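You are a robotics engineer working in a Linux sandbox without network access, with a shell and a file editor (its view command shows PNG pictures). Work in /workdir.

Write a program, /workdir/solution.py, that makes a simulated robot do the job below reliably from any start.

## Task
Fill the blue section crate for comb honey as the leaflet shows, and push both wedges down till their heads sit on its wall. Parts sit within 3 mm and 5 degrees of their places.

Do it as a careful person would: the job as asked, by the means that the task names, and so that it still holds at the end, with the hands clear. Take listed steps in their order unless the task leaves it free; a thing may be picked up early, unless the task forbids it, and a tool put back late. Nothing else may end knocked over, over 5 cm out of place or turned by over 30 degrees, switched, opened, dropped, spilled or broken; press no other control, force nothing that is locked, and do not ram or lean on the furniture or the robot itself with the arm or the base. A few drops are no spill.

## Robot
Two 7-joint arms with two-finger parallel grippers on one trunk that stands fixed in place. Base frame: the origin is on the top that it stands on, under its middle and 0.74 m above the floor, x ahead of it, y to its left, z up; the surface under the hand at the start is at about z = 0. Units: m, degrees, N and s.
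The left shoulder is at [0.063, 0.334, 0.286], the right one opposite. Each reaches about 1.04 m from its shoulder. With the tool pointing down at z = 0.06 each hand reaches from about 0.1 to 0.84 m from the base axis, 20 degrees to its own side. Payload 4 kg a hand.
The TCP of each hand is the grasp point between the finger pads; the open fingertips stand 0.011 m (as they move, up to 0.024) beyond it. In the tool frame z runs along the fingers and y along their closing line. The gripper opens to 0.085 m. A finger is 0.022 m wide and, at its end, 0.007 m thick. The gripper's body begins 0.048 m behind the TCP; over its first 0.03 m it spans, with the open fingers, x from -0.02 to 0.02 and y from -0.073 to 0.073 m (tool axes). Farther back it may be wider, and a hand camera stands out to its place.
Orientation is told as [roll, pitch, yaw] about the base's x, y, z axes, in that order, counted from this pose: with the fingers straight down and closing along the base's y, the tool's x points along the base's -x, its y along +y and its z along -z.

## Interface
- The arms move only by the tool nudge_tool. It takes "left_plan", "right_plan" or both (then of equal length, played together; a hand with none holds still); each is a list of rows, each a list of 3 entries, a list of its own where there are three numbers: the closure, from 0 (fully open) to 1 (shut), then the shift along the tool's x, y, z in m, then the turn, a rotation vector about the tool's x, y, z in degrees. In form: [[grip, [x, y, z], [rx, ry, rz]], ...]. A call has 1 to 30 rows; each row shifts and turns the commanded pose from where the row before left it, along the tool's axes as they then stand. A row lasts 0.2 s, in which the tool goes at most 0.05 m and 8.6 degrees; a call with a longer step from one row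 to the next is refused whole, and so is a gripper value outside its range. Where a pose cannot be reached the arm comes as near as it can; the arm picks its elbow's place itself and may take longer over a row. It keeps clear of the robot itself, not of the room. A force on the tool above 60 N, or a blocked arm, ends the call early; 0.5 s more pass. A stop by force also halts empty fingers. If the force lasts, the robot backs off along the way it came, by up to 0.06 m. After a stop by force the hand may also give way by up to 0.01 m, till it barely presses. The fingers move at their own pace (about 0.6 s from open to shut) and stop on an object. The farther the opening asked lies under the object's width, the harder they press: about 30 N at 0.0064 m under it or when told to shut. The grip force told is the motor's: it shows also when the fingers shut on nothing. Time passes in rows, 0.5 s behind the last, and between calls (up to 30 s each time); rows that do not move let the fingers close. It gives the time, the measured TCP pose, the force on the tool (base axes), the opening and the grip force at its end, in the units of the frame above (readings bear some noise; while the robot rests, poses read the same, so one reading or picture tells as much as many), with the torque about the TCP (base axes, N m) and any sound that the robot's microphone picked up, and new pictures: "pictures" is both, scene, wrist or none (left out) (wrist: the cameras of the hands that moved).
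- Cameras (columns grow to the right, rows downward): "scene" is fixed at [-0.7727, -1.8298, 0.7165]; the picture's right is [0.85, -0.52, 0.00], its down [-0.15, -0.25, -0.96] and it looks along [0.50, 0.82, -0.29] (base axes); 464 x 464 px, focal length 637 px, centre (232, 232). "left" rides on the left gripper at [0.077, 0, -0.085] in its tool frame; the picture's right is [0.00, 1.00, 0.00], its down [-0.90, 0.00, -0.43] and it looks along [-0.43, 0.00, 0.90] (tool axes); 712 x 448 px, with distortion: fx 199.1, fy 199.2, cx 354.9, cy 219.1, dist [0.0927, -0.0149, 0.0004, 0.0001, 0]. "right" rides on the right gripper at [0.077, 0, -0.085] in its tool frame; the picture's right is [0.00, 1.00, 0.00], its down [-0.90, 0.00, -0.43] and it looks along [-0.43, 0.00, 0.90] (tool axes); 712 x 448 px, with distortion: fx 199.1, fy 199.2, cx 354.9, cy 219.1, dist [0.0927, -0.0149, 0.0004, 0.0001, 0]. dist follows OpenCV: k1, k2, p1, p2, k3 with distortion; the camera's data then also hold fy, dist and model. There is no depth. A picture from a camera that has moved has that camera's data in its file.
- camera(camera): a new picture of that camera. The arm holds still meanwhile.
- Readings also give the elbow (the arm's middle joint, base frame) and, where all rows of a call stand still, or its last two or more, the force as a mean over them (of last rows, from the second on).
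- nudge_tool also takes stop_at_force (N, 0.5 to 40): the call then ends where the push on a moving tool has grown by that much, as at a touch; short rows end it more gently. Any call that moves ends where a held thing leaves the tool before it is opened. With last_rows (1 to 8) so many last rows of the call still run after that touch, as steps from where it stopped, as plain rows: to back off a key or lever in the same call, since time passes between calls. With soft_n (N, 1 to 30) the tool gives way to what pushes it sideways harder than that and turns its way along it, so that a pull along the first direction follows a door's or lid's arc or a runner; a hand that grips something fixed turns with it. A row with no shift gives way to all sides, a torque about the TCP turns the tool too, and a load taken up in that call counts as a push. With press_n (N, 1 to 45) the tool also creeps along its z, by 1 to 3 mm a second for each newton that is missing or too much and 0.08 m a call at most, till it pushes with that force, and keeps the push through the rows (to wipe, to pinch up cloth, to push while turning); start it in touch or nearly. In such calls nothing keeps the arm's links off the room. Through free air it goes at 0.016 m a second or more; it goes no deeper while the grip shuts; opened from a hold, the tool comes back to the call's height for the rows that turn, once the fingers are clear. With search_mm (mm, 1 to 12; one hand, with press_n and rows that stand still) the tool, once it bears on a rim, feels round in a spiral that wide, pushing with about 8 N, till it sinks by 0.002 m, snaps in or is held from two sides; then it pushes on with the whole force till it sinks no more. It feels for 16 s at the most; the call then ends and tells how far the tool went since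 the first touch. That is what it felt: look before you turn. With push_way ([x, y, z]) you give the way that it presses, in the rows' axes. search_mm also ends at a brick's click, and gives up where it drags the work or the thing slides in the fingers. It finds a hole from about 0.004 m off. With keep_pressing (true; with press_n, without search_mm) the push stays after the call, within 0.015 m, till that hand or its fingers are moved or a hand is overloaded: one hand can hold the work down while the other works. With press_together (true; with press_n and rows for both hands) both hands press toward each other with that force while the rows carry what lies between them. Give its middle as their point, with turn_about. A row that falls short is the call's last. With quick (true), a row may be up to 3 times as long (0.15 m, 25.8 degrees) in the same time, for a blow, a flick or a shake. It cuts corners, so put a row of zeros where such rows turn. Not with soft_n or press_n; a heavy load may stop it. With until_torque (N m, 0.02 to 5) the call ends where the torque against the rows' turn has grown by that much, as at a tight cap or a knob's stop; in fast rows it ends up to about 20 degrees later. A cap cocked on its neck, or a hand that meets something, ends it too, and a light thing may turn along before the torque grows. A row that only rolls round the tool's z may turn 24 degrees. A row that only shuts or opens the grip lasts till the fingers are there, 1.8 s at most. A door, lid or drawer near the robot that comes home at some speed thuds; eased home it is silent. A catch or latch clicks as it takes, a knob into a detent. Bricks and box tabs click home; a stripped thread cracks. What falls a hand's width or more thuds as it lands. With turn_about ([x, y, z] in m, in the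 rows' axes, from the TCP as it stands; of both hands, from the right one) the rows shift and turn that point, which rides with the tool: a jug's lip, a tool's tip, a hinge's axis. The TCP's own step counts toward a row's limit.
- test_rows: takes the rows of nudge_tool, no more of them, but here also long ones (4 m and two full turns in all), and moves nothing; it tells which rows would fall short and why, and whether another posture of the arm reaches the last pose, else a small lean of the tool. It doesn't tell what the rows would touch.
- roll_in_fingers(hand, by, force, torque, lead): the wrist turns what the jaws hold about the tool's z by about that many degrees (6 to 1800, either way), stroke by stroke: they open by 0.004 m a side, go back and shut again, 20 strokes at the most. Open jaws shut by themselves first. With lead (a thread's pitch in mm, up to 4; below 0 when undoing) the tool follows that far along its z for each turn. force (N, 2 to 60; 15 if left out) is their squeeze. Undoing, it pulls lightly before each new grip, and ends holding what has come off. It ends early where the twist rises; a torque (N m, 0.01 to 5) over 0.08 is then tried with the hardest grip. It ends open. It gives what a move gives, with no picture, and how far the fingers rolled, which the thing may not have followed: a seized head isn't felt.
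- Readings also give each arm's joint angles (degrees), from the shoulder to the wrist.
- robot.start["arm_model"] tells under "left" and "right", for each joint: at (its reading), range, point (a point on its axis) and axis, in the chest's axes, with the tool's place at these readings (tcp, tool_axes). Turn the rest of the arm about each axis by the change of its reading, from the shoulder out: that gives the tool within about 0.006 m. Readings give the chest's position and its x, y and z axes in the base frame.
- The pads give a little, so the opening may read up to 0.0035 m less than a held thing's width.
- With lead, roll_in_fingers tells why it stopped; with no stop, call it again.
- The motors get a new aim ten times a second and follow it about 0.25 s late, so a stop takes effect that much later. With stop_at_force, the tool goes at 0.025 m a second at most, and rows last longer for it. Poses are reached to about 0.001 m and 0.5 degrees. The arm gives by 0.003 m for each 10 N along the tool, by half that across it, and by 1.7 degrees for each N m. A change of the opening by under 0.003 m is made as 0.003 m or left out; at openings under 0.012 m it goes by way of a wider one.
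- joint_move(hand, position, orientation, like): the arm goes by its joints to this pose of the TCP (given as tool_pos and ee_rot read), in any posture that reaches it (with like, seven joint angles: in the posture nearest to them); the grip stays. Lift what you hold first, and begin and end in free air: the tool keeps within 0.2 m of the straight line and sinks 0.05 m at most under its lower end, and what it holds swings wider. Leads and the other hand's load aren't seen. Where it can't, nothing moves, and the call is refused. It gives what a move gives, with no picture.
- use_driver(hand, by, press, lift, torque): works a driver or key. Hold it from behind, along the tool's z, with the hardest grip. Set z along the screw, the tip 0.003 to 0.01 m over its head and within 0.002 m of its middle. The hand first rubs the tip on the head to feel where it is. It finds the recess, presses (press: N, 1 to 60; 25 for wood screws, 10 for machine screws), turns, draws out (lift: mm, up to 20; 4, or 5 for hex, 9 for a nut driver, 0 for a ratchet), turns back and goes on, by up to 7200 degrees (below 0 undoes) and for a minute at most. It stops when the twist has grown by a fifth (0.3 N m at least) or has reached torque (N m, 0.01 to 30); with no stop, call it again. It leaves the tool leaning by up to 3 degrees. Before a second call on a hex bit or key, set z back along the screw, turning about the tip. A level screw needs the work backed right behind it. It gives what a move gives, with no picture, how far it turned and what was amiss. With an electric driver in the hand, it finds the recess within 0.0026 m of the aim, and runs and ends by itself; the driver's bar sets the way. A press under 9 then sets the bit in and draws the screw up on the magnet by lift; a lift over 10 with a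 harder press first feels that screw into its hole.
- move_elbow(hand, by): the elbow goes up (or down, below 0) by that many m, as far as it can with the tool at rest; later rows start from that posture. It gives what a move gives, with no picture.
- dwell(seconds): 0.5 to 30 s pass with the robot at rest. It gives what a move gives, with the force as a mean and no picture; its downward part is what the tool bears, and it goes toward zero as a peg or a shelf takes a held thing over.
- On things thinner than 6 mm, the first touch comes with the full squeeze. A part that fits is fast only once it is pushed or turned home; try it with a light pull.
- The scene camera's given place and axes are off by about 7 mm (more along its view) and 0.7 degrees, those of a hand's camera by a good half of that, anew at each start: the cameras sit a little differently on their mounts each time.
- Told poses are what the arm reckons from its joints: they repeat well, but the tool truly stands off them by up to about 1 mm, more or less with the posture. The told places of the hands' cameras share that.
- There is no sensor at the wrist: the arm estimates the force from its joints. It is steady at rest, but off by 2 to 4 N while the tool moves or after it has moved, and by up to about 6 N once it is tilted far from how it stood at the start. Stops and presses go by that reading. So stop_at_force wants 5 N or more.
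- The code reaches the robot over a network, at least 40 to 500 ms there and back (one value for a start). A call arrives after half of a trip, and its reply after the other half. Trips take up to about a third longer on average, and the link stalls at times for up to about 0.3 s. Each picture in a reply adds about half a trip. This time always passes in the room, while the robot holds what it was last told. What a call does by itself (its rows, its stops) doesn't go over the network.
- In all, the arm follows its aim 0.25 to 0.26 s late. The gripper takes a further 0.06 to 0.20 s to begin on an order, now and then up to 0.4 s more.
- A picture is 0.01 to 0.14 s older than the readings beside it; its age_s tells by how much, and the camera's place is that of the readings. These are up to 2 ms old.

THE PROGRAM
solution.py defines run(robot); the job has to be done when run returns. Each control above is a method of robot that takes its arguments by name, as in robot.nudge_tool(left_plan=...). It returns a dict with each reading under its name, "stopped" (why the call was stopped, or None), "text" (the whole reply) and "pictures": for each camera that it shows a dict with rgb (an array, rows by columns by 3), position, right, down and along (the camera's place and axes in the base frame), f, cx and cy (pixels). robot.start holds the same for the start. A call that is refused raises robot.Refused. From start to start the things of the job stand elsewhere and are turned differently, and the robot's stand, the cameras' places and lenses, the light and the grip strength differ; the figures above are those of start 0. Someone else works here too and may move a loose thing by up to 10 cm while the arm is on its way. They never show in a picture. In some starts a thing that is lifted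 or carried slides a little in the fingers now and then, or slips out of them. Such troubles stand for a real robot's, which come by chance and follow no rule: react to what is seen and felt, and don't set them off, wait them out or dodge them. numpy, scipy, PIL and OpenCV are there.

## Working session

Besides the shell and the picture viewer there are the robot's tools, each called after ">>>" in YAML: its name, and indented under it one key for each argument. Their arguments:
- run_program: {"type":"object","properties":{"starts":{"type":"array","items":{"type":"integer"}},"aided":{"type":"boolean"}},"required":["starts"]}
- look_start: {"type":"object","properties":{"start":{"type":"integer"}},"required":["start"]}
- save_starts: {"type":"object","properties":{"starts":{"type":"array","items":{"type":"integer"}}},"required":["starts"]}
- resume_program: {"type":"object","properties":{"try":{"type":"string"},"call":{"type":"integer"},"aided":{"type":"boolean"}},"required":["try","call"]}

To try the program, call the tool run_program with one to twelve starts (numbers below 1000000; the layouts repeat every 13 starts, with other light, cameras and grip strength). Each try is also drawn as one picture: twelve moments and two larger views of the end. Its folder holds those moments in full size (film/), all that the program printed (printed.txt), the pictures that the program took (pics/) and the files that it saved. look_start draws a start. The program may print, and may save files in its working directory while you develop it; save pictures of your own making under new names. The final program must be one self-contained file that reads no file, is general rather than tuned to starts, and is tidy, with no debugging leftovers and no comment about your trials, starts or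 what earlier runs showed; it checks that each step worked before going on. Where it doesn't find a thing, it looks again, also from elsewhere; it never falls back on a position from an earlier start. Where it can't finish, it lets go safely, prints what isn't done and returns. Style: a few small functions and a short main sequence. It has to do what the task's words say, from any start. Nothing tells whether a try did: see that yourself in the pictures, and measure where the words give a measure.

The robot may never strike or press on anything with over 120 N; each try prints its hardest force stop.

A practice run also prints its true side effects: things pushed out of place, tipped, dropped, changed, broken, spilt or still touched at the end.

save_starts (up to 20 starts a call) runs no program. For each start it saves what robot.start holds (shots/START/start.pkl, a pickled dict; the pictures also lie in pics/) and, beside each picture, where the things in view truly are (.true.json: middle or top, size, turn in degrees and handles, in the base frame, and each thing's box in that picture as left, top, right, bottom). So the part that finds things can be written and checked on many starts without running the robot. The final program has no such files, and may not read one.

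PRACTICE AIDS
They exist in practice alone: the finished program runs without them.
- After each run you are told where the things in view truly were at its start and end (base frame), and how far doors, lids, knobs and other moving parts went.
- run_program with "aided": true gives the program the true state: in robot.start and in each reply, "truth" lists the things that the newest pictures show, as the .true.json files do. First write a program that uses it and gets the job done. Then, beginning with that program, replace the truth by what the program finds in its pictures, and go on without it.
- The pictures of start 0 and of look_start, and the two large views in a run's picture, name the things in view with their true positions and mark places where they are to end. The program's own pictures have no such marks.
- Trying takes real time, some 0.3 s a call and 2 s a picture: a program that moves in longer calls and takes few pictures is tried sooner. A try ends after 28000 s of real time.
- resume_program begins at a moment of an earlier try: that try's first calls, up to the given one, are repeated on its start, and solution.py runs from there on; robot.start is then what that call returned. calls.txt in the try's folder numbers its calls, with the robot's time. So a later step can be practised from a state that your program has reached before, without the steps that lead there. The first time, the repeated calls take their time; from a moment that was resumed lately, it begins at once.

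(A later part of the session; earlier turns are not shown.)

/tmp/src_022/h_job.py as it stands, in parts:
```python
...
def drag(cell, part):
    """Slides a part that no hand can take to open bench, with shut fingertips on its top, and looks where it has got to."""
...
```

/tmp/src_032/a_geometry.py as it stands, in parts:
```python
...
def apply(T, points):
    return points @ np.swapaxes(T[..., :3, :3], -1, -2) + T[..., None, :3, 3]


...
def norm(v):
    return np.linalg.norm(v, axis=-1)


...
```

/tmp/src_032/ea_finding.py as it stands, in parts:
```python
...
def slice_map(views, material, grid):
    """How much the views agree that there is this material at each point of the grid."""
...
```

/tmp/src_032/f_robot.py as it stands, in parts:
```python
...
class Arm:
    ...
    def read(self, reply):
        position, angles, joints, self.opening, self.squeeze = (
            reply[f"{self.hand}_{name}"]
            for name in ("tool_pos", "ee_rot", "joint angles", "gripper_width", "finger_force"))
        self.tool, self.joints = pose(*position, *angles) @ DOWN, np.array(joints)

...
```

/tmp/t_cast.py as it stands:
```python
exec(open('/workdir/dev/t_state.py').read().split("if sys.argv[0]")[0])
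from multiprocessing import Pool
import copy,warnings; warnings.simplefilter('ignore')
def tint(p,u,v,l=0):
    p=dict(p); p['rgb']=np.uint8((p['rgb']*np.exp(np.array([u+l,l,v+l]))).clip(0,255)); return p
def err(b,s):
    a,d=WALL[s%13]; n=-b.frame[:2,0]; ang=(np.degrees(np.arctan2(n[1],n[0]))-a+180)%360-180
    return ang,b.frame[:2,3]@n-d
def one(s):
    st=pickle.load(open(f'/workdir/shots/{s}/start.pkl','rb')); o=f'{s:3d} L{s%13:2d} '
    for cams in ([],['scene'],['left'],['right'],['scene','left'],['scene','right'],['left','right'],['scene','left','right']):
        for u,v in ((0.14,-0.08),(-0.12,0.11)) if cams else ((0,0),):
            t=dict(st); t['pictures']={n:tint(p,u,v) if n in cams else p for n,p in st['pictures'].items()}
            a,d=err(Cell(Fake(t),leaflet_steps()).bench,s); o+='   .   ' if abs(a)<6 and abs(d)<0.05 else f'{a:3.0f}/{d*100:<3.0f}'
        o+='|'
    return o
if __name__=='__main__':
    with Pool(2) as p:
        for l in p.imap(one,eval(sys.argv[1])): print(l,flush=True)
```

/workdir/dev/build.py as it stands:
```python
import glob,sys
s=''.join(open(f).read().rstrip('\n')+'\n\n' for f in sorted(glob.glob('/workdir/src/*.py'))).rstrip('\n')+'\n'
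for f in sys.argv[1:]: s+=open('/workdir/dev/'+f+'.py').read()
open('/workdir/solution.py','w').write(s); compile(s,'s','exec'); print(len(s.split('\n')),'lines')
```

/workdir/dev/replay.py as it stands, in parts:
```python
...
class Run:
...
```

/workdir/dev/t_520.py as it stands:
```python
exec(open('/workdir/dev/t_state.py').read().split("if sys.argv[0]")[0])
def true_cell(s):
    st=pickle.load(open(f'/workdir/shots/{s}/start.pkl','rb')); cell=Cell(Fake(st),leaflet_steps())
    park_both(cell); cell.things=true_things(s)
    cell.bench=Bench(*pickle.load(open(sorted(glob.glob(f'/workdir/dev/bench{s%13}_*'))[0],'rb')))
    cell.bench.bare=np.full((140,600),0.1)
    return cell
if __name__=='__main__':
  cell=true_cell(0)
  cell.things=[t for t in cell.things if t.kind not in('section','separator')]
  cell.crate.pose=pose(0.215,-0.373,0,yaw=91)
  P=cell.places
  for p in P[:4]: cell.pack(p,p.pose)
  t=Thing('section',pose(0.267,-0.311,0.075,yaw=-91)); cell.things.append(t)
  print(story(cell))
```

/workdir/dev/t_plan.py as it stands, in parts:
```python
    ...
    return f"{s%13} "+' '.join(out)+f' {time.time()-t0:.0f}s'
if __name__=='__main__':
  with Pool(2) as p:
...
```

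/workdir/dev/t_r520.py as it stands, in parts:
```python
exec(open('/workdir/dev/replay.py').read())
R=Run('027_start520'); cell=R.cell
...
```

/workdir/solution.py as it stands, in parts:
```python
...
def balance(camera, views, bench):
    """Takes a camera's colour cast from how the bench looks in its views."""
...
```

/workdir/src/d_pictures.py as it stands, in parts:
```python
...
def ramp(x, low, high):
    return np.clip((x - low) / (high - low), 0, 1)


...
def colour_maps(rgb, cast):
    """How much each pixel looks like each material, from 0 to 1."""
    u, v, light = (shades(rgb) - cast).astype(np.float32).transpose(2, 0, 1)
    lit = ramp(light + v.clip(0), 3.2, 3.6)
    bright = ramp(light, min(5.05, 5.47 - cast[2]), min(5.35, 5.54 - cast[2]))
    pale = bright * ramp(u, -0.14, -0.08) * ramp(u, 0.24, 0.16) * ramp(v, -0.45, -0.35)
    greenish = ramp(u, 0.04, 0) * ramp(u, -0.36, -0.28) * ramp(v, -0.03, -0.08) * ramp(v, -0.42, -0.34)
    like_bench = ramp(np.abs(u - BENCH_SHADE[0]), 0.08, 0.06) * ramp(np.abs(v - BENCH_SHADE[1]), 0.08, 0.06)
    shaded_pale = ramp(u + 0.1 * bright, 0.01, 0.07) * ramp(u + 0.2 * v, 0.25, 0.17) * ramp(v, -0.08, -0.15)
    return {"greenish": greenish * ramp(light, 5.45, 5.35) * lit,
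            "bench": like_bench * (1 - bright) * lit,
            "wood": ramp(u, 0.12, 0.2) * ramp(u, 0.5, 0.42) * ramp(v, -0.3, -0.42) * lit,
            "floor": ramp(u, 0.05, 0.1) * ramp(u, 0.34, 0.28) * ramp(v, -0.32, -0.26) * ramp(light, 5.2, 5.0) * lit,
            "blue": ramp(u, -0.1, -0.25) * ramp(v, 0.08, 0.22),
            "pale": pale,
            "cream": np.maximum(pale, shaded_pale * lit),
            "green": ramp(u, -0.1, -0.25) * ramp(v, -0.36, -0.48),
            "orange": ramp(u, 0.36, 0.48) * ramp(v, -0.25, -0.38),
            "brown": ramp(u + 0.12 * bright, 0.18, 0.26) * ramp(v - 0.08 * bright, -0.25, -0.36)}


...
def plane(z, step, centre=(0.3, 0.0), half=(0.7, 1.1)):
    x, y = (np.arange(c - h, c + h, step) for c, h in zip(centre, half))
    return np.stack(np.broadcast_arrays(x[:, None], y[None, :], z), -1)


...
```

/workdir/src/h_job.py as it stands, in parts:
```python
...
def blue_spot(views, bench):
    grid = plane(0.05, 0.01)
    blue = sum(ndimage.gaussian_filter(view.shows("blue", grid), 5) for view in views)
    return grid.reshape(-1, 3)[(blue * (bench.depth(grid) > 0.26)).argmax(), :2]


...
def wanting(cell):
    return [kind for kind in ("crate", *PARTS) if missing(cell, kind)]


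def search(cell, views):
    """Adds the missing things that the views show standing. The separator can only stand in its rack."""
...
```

```bash
cd /workdir; export OMP_NUM_THREADS=1; time python3 /tmp/t_cast.py "list(range(8,39))"
```

```text
  8 L 8    .   |   .      .   |   .      .   |   .      .   |   .      .   |   .      .   |   .      .   |   .      .   |
  9 L 9    .   |   .      .   |   .      .   |   .      .   |   .      .   |   .      .   |   .      .   |   .      .   |
 10 L10    .   |   .      .   |   .      .   |   .      .   |   .      .   |   .      .   |   .      .   |   .     1/-17|
 11 L11    .   |   .      .   |   .      .   |   .      .   |   .      .   |   .      .   |   .      .   |   .      .   |
 12 L12    .   |   .      .   |   .      .   |   .      .   |   .      .   |   .      .   |   .      .   |   .      .   |
 13 L 0    .   |   .      .   |   .      .   |   .      .   |   .      .   |   .      .   |   .      .   |   .      .   |
 14 L 1    .   |   .      .   |   .      .   |   .      .   |   .      .   |   .      .   |   .      .   |   .      .   |
 15 L 2    .   |   .      .   |   .      .   |   .      .   |   .      .   |   .      .   |   .      .   |   .      .   |
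 16 L 3    .   |   .      .   |   .      .   |   .      .   |   .      .   |   .      .   |   .      .   |   .   -180/20 |
 17 L 4   0/-5 |   .   -155/67 |  0/-5   0/-5 |  0/-5   0/-5 |   .   -155/67 |   .   -155/67 |  0/-5   0/-5 |   .   -155/67 |
 18 L 5    .   |   .      .   |   .      .   |   .      .   |   .      .   |   .      .   |   .      .   |   .      .   |
 19 L 6    .   |   .      .   |   .      .   |   .      .   |   .      .   |   .      .   |   .      .   |   .      .   |
 20 L 7   0/-5 |   .      .   |  0/-5   0/-5 |  0/-5   0/-5 |   .      .   |   .      .   |  0/-5   0/-5 |   .    -6/3  |
 21 L 8    .   |   .      .   |   .      .   |   .      .   |   .      .   |   .      .   |   .      .   |   .      .   |
 22 L 9    .   |   .      .   |   .      .   |   .      .   |   .      .   |   .      .   |   .      .   |   .      .   |
 23 L10    .   |   .      .   |   .      .   |   .      .   |   .      .   |   .      .   |   .      .   |   .      .   |
 24 L11    .   |   .      .   |   .      .   |   .      .   |   .      .   |   .      .   |   .      .   |   .   -35/22 |
 25 L12    .   |   .      .   |   .      .   |   .      .   |   .      .   |   .      .   |   .      .   |   .      .   |
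 26 L 0    .   |   .      .   |   .      .   |   .      .   |   .      .   |   .      .   |   .      .   |   .      .   |
 27 L 1    .   |   .      .   |   .      .   |   .      .   |   .      .   |   .      .   |   .      .   |   .      .   |
 28 L 2    .   |   .      .   |   .      .   |   .      .   |   .      .   |   .      .   |   .      .   |   .      .   |
 29 L 3    .   |   .      .   |   .      .   |   .      .   |   .      .   |   .      .   |   .      .   |   .      .   |
 30 L 4    .   |   .      .   |   .      .   |   .      .   |   .      .   |   .      .   |   .      .   |   .      .   |
 31 L 5    .   |   .      .   |   .      .   |   .      .   |   .      .   |   .      .   |   .      .   |   .      .   |
 32 L 6    .   |   .      .   |   .      .   |   .      .   |   .      .   |   .      .   |   .      .   |   .      .   |
 33 L 7    .   |   .      .   |   .      .   |   .      .   |   .      .   |   .      .   |   .      .   |   .      .   |
 34 L 8    .   |   .      .   |   .      .   |   .      .   |   .      .   |   .      .   |   .      .   |   .   153/15 |
 35 L 9    .   |   .      .   |   .      .   |   .      .   |   .      .   |   .      .   |   .      .   |   .   -26/5  |
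 36 L10    .   |   .      .   |   .      .   |   .      .   |   .     0/-20|   .    -1/-20|   .      .   |   .     0/-19|
 37 L11    .   |   .      .   |   .      .   |   .      .   |   .      .   |   .      .   |   .      .   |   .      .   |
 38 L12    .   |   .    -5/7  |   .      .   |   .      .   |   .      .   |   .    -6/7  |   .      .   |   .      .   |
real	0m48.743s
user	1m20.788s
sys	0m14.201s
```

```bash
cd /workdir; export OMP_NUM_THREADS=1; cat > /tmp/t_srch.py <<'E'
exec(open('/workdir/dev/replay.py').read())
from multiprocessing import Pool
import warnings; warnings.simplefilter('ignore')
def one(a):
    run,u,v=a
    class R2(Run):
        def pic(s,name):
            p=Run.pic(s,name); p['rgb']=np.uint8((p['rgb']*np.exp(np.array([u,0,v]))).clip(0,255)); return p
    R=R2(run); cell=R.cell; truth=cell.things; cell.things=[]; V=R.first
    cell.centre=blue_spot(V,cell.bench); search(cell,V)
    e=max(min(norm((t.pose-x.pose)[:3,3]) for x in truth if x.kind==t.kind) for t in cell.things if 'rack' not in t.kind)
    pale=[f"{slice_map(V,'pale',apply(t.pose,plane(0.107,0.004,(0,0),(0.045,0.018)))).mean():.2f}" for t in truth if t.kind=='section']
    return f"{a} casts {[c.cast.round(2) for c in R.cams.values()]} wanting {wanting(cell)} worst {e*1000:.0f} pale {' '.join(pale)}"
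if __name__=='__main__':
    with Pool(2) as p:
        for l in p.imap(one,eval(sys.argv[1])): print(l.replace('array',''),flush=True)
E
time python3 /tmp/t_srch.py "[(r,0,0) for r in ('033_start715','027_start526','027_start528','033_start711','033_start723','032_start700')]+[('032_start700',0.1,-0.05),('032_start705',0.14,-0.06),('033_start719',0.14,-0.06),('033_start712',-0.08,0.06)]"
```

```text
('033_start715', 0, 0) casts [([ 0.01,  0.01, -0.11]), ([ 0.16, -0.08,  0.04])] wanting [] worst 2 pale 0.82 0.91 0.79 0.90
('027_start526', 0, 0) casts [([-0.  ,  0.01,  0.09]), ([ 0.13, -0.06, -0.17])] wanting [] worst 1 pale 0.95 0.92 0.95 0.95
('027_start528', 0, 0) casts [([-0.14,  0.08, -0.04]), ([-0.06,  0.05,  0.08])] wanting [] worst 3 pale 0.97 0.95 0.90 0.92
('033_start711', 0, 0) casts [([ 0.01, -0.  ,  0.09]), ([ 0.09, -0.04,  0.14])] wanting [] worst 2 pale 0.89 0.84 0.87 0.76
('033_start723', 0, 0) casts [([-0.07,  0.06, -0.04]), ([-0.06,  0.11,  0.12])] wanting [] worst 1 pale 0.96 0.94 0.74 0.84
('032_start700', 0, 0) casts [([ 0.07, -0.03,  0.25]), ([0.01, 0.01, 0.21])] wanting [] worst 2 pale 0.91 0.91 0.91 0.89
('032_start700', 0.1, -0.05) casts [([ 0.16, -0.09,  0.32]), ([ 0.1 , -0.04,  0.22])] wanting [] worst 2 pale 0.61 0.66 0.52 0.64
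('032_start705', 0.14, -0.06) casts [([ 0.15, -0.09,  0.15]), ([ 0.14, -0.09,  0.32])] wanting ['section'] worst 2 pale 0.02 0.02 0.04 0.01
('033_start719', 0.14, -0.06) casts [([ 0.16, -0.09,  0.29]), ([ 0.14, -0.06,  0.27])] wanting ['section'] worst 2 pale 0.12 0.10 0.03 0.14
('033_start712', -0.08, 0.06) casts [([-0.15,  0.11,  0.21]), ([-0.15,  0.12,  0.12])] wanting [] worst 1 pale 0.90 0.87 0.89 0.86
real	0m49.520s
user	1m31.031s
sys	0m1.627s
```

```bash
cd /workdir; export OMP_NUM_THREADS=1; python3 - <<'E'
f='/workdir/src/d_pictures.py'; s=open(f).read()
old='''    pale = bright * ramp(u, -0.14, -0.08) * ramp(u, 0.24, 0.16) * ramp(v, -0.45, -0.35)
'''
new='''    clipped = ramp(light + cast[2], 5.48, 5.53)
    pale = bright * ramp(u + 0.2 * clipped, -0.14, -0.08) * ramp(u, 0.24, 0.16) * ramp(v, -0.45, -0.35)
'''
assert old in s; open(f,'w').write(s.replace(old,new))
E
time python3 /tmp/t_srch.py "[('032_start700',0.1,-0.05),('032_start705',0.14,-0.06),('033_start719',0.14,-0.06),('033_start712',-0.08,0.06),('030_start43',0.16,-0.08),('027_start524',0.16,-0.08),('030_start43',-0.1,0.08),('033_start714',0.16,-0.08),('033_start716',0.2,-0.14),('033_start716',-0.08,0.04),('032_start707',0.14,-0.08),('033_start721',0.16,-0.08),('032_start710',0.18,-0.08),('033_start720',0.14,-0.08)]"
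```

```text
('032_start700', 0.1, -0.05) casts [([ 0.16, -0.09,  0.32]), ([ 0.1 , -0.04,  0.22])] wanting [] worst 2 pale 0.97 0.96 0.97 0.94
('032_start705', 0.14, -0.06) casts [([ 0.15, -0.09,  0.15]), ([ 0.14, -0.09,  0.32])] wanting [] worst 2 pale 0.94 0.96 0.97 0.92
('033_start719', 0.14, -0.06) casts [([ 0.16, -0.09,  0.29]), ([ 0.14, -0.06,  0.27])] wanting [] worst 2 pale 0.96 0.97 0.95 0.93
('033_start712', -0.08, 0.06) casts [([-0.15,  0.11,  0.21]), ([-0.15,  0.12,  0.12])] wanting [] worst 1 pale 0.90 0.87 0.89 0.86
('030_start43', 0.16, -0.08) casts [([ 0.14, -0.07,  0.42]), ([ 0.1 , -0.02,  0.36])] wanting [] worst 1 pale 0.96 0.97 0.95 0.90
('027_start524', 0.16, -0.08) casts [([ 0.11, -0.06,  0.32]), ([ 0.14, -0.08,  0.39])] wanting [] worst 2 pale 0.97 0.98 0.95 0.94
('030_start43', -0.1, 0.08) casts [([-0.11,  0.08,  0.38]), ([-0.15,  0.13,  0.35])] wanting [] worst 1 pale 0.96 0.97 0.95 0.90
('033_start714', 0.16, -0.08) casts [([ 0.15, -0.04, -0.17]), ([ 0.11, -0.07, -0.05])] wanting [] worst 2 pale 0.91 0.94 0.89 0.97
('033_start716', 0.2, -0.14) casts [([ 0.12, -0.04, -0.01]), ([ 0.13, -0.09, -0.32])] wanting [] worst 1 pale 0.92 0.95 0.95 0.93
('033_start716', -0.08, 0.04) casts [([-0.14,  0.13, -0.04]), ([-0.12,  0.07, -0.36])] wanting [] worst 1 pale 0.92 0.95 0.95 0.93
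('032_start707', 0.14, -0.08) casts [([ 0.16, -0.09,  0.05]), ([ 0.12, -0.06,  0.14])] wanting [] worst 2 pale 0.97 0.96 0.96 0.97
('033_start721', 0.16, -0.08) casts [([ 0.14, -0.05,  0.02]), ([ 0.14, -0.11, -0.17])] wanting [] worst 2 pale 0.95 0.94 0.95 0.96
('032_start710', 0.18, -0.08) casts [([ 0.15, -0.1 ,  0.3 ]), ([ 0.09, -0.06,  0.32])] wanting [] worst 2 pale 0.96 0.96 0.91 0.95
('033_start720', 0.14, -0.08) casts [([ 0.12, -0.09, -0.19]), ([ 0.15, -0.11,  0.22])] wanting [] worst 2 pale 0.97 0.97 0.97 0.97
real	1m11.253s
user	2m11.558s
sys	0m1.787s
```

```bash
cd /workdir; export OMP_NUM_THREADS=1; time python3 /tmp/t_srch.py "[(r,0,0) for r in sorted(os.listdir('/workdir/runs')) if r[:3] in ('027','029','032','033')]" | cut -c1-20,70-; python3 dev/build.py; python3 dev/lint.py; diff /tmp/solution_032.py solution.py
```

```text
('027_start520', 0, ,  0.02])] wanting [] worst 2 pale 0.94 0.95 0.97 0.94
('027_start521', 0, , -0.26])] wanting [] worst 1 pale 0.94 0.95 0.96 0.93
('027_start522', 0, ,  0.13])] wanting [] worst 2 pale 0.97 0.97 0.96 0.93
('027_start523', 0, ,  0.13])] wanting [] worst 1 pale 0.94 0.96 0.97 0.89
('027_start524', 0, ,  0.34])] wanting [] worst 2 pale 0.90 0.91 0.87 0.83
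('027_start525', 0, ,  0.27])] wanting [] worst 2 pale 0.97 0.97 0.96 0.96
('027_start526', 0, , -0.17])] wanting [] worst 1 pale 0.95 0.92 0.95 0.95
('027_start528', 0, ,  0.08])] wanting [] worst 3 pale 0.97 0.95 0.90 0.92
('027_start529', 0, ,  0.28])] wanting [] worst 2 pale 0.97 0.94 0.96 0.94
('027_start530', 0, ,  0.3 ])] wanting [] worst 1 pale 0.94 0.88 0.89 0.81
('029_start600', 0,  ])] wanting [] worst 2 pale 0.97 0.97 0.96 0.92
('029_start601', 0, 0.11])] wanting [] worst 2 pale 0.94 0.96 0.97 0.82
('029_start602', 0, ,  0.15])] wanting [] worst 2 pale 0.95 0.97 0.94 0.91
('029_start603', 0, ,  0.09])] wanting [] worst 1 pale 0.97 0.96 0.96 0.97
('029_start604', 0, , -0.06])] wanting [] worst 2 pale 0.94 0.94 0.94 0.96
('029_start606', 0, ,  0.28])] wanting [] worst 2 pale 0.96 0.94 0.90 0.95
('029_start607', 0, ,  0.17])] wanting [] worst 2 pale 0.97 0.94 0.86 0.85
('029_start608', 0, ,  0.05])] wanting [] worst 2 pale 0.96 0.92 0.95 0.88
('029_start609', 0, ,  0.01])] wanting [] worst 3 pale 0.97 0.96 0.97 0.95
('029_start610', 0, ,  0.01])] wanting [] worst 2 pale 0.91 0.95 0.90 0.95
('032_start700', 0, 0.21])] wanting [] worst 2 pale 0.91 0.91 0.91 0.89
('032_start701', 0, ,  0.1 ])] wanting [] worst 1 pale 0.92 0.95 0.88 0.96
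('032_start702', 0, ,  0.08])] wanting [] worst 2 pale 0.95 0.95 0.97 0.94
('032_start703', 0, 0.12])] wanting [] worst 2 pale 0.93 0.95 0.96 0.93
('032_start704', 0, ,  0.08])] wanting [] worst 2 pale 0.97 0.97 0.96 0.92
('032_start705', 0, ,  0.27])] wanting [] worst 2 pale 0.94 0.96 0.97 0.92
('032_start706', 0, ,  0.12])] wanting [] worst 2 pale 0.96 0.97 0.96 0.94
('032_start707', 0, ,  0.13])] wanting [] worst 2 pale 0.97 0.96 0.96 0.97
('032_start708', 0, , -0.07])] wanting [] worst 1 pale 0.94 0.94 0.94 0.96
('032_start710', 0, ,  0.31])] wanting [] worst 2 pale 0.96 0.96 0.91 0.89
('033_start711', 0, ,  0.14])] wanting [] worst 2 pale 0.96 0.94 0.92 0.87
('033_start712', 0, ,  0.12])] wanting [] worst 1 pale 0.92 0.88 0.90 0.89
('033_start713', 0, , -0.04])] wanting [] worst 2 pale 0.97 0.96 0.97 0.94
('033_start714', 0, , -0.08])] wanting [] worst 2 pale 0.91 0.94 0.89 0.97
('033_start715', 0, ,  0.04])] wanting [] worst 2 pale 0.95 0.95 0.97 0.94
('033_start716', 0, , -0.36])] wanting [] worst 1 pale 0.92 0.95 0.95 0.93
('033_start717', 0, , -0.01])] wanting [] worst 2 pale 0.97 0.97 0.96 0.92
('033_start718', 0, ,  0.1 ])] wanting [] worst 2 pale 0.93 0.95 0.97 0.93
('033_start719', 0, 0.22])] wanting [] worst 2 pale 0.96 0.97 0.95 0.92
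('033_start720', 0, ,  0.16])] wanting [] worst 2 pale 0.96 0.97 0.96 0.97
('033_start721', 0, , -0.21])] wanting [] worst 2 pale 0.95 0.94 0.95 0.96
('033_start723', 0, ,  0.12])] wanting [] worst 1 pale 0.96 0.94 0.74 0.84
1912 lines
unused top ['run']
unused methods []
unused attrs set()
turned undefined {'angles'}
tumbles long 30
route long 50
__init__ long 28
way long 28
way unused {'side', 'packed'}
414c414,415
<     pale = bright * ramp(u, -0.14, -0.08) * ramp(u, 0.24, 0.16) * ramp(v, -0.45, -0.35)
---
>     clipped = ramp(light + cast[2], 5.48, 5.53)
>     pale = bright * ramp(u + 0.2 * clipped, -0.14, -0.08) * ramp(u, 0.24, 0.16) * ramp(v, -0.45, -0.35)
535,541c536,546
<     """Takes a camera's colour cast from how the bench looks in its views."""
<     strip = apply(bench.frame, plane(0.0, 0.01, (0.5, 0), (0.17, 1.2)))
<     own = [view for view in views if view.camera is camera]
<     seen = [sample(shades(view.rgb), view.project(strip))[view.shows("greenish", strip) > 0.9] for view in own]
<     camera.cast = np.median(np.vstack([*seen, BENCH_SHADE]), 0) - BENCH_SHADE
<     for view in own:
<         del view.maps
---
>     """Takes a camera's colour cast from the commonest shade of the bench near it."""
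>     strip, seen = apply(bench.frame, plane(0.0, 0.01, (0.5, 0), (0.17, 1.2))), [BENCH_SHADE]
>     for view in views:
>         if view.camera is camera:
>             pixels, near = view.project(strip), norm(strip - view.frame[:3, 3]) < 0.8
>             seen.append(sample(shades(view.rgb), pixels)[near & (sample(view.free, pixels) > 0.99)])
>             vars(view).pop("maps", None)
>     casts = np.vstack(seen) - BENCH_SHADE
>     casts = casts[(np.abs(casts) < (0.28, 0.22, 0.75)).all(1)]
>     alike = (np.abs(casts[::len(casts) // 300 + 1, None] - casts) < (0.05, 0.05, 0.4)).all(-1)
>     camera.cast = np.median(casts[alike[alike.sum(1).argmax()]], 0)
real	3m28.034s
user	6m40.102s
sys	0m4.828s
```

```bash
cd /workdir; cp solution.py /tmp/solution_034.py; rm -rf /tmp/src_034; cp -r src /tmp/src_034; python3 - <<'E'
import os
print([r for r in sorted(os.listdir('/workdir/runs')) if int(r.split('start')[1])%13==7])
E
```

```text
['010_start20', '014_start33', '016_start33', '019_start20', '020_start20', '022_start306']
```

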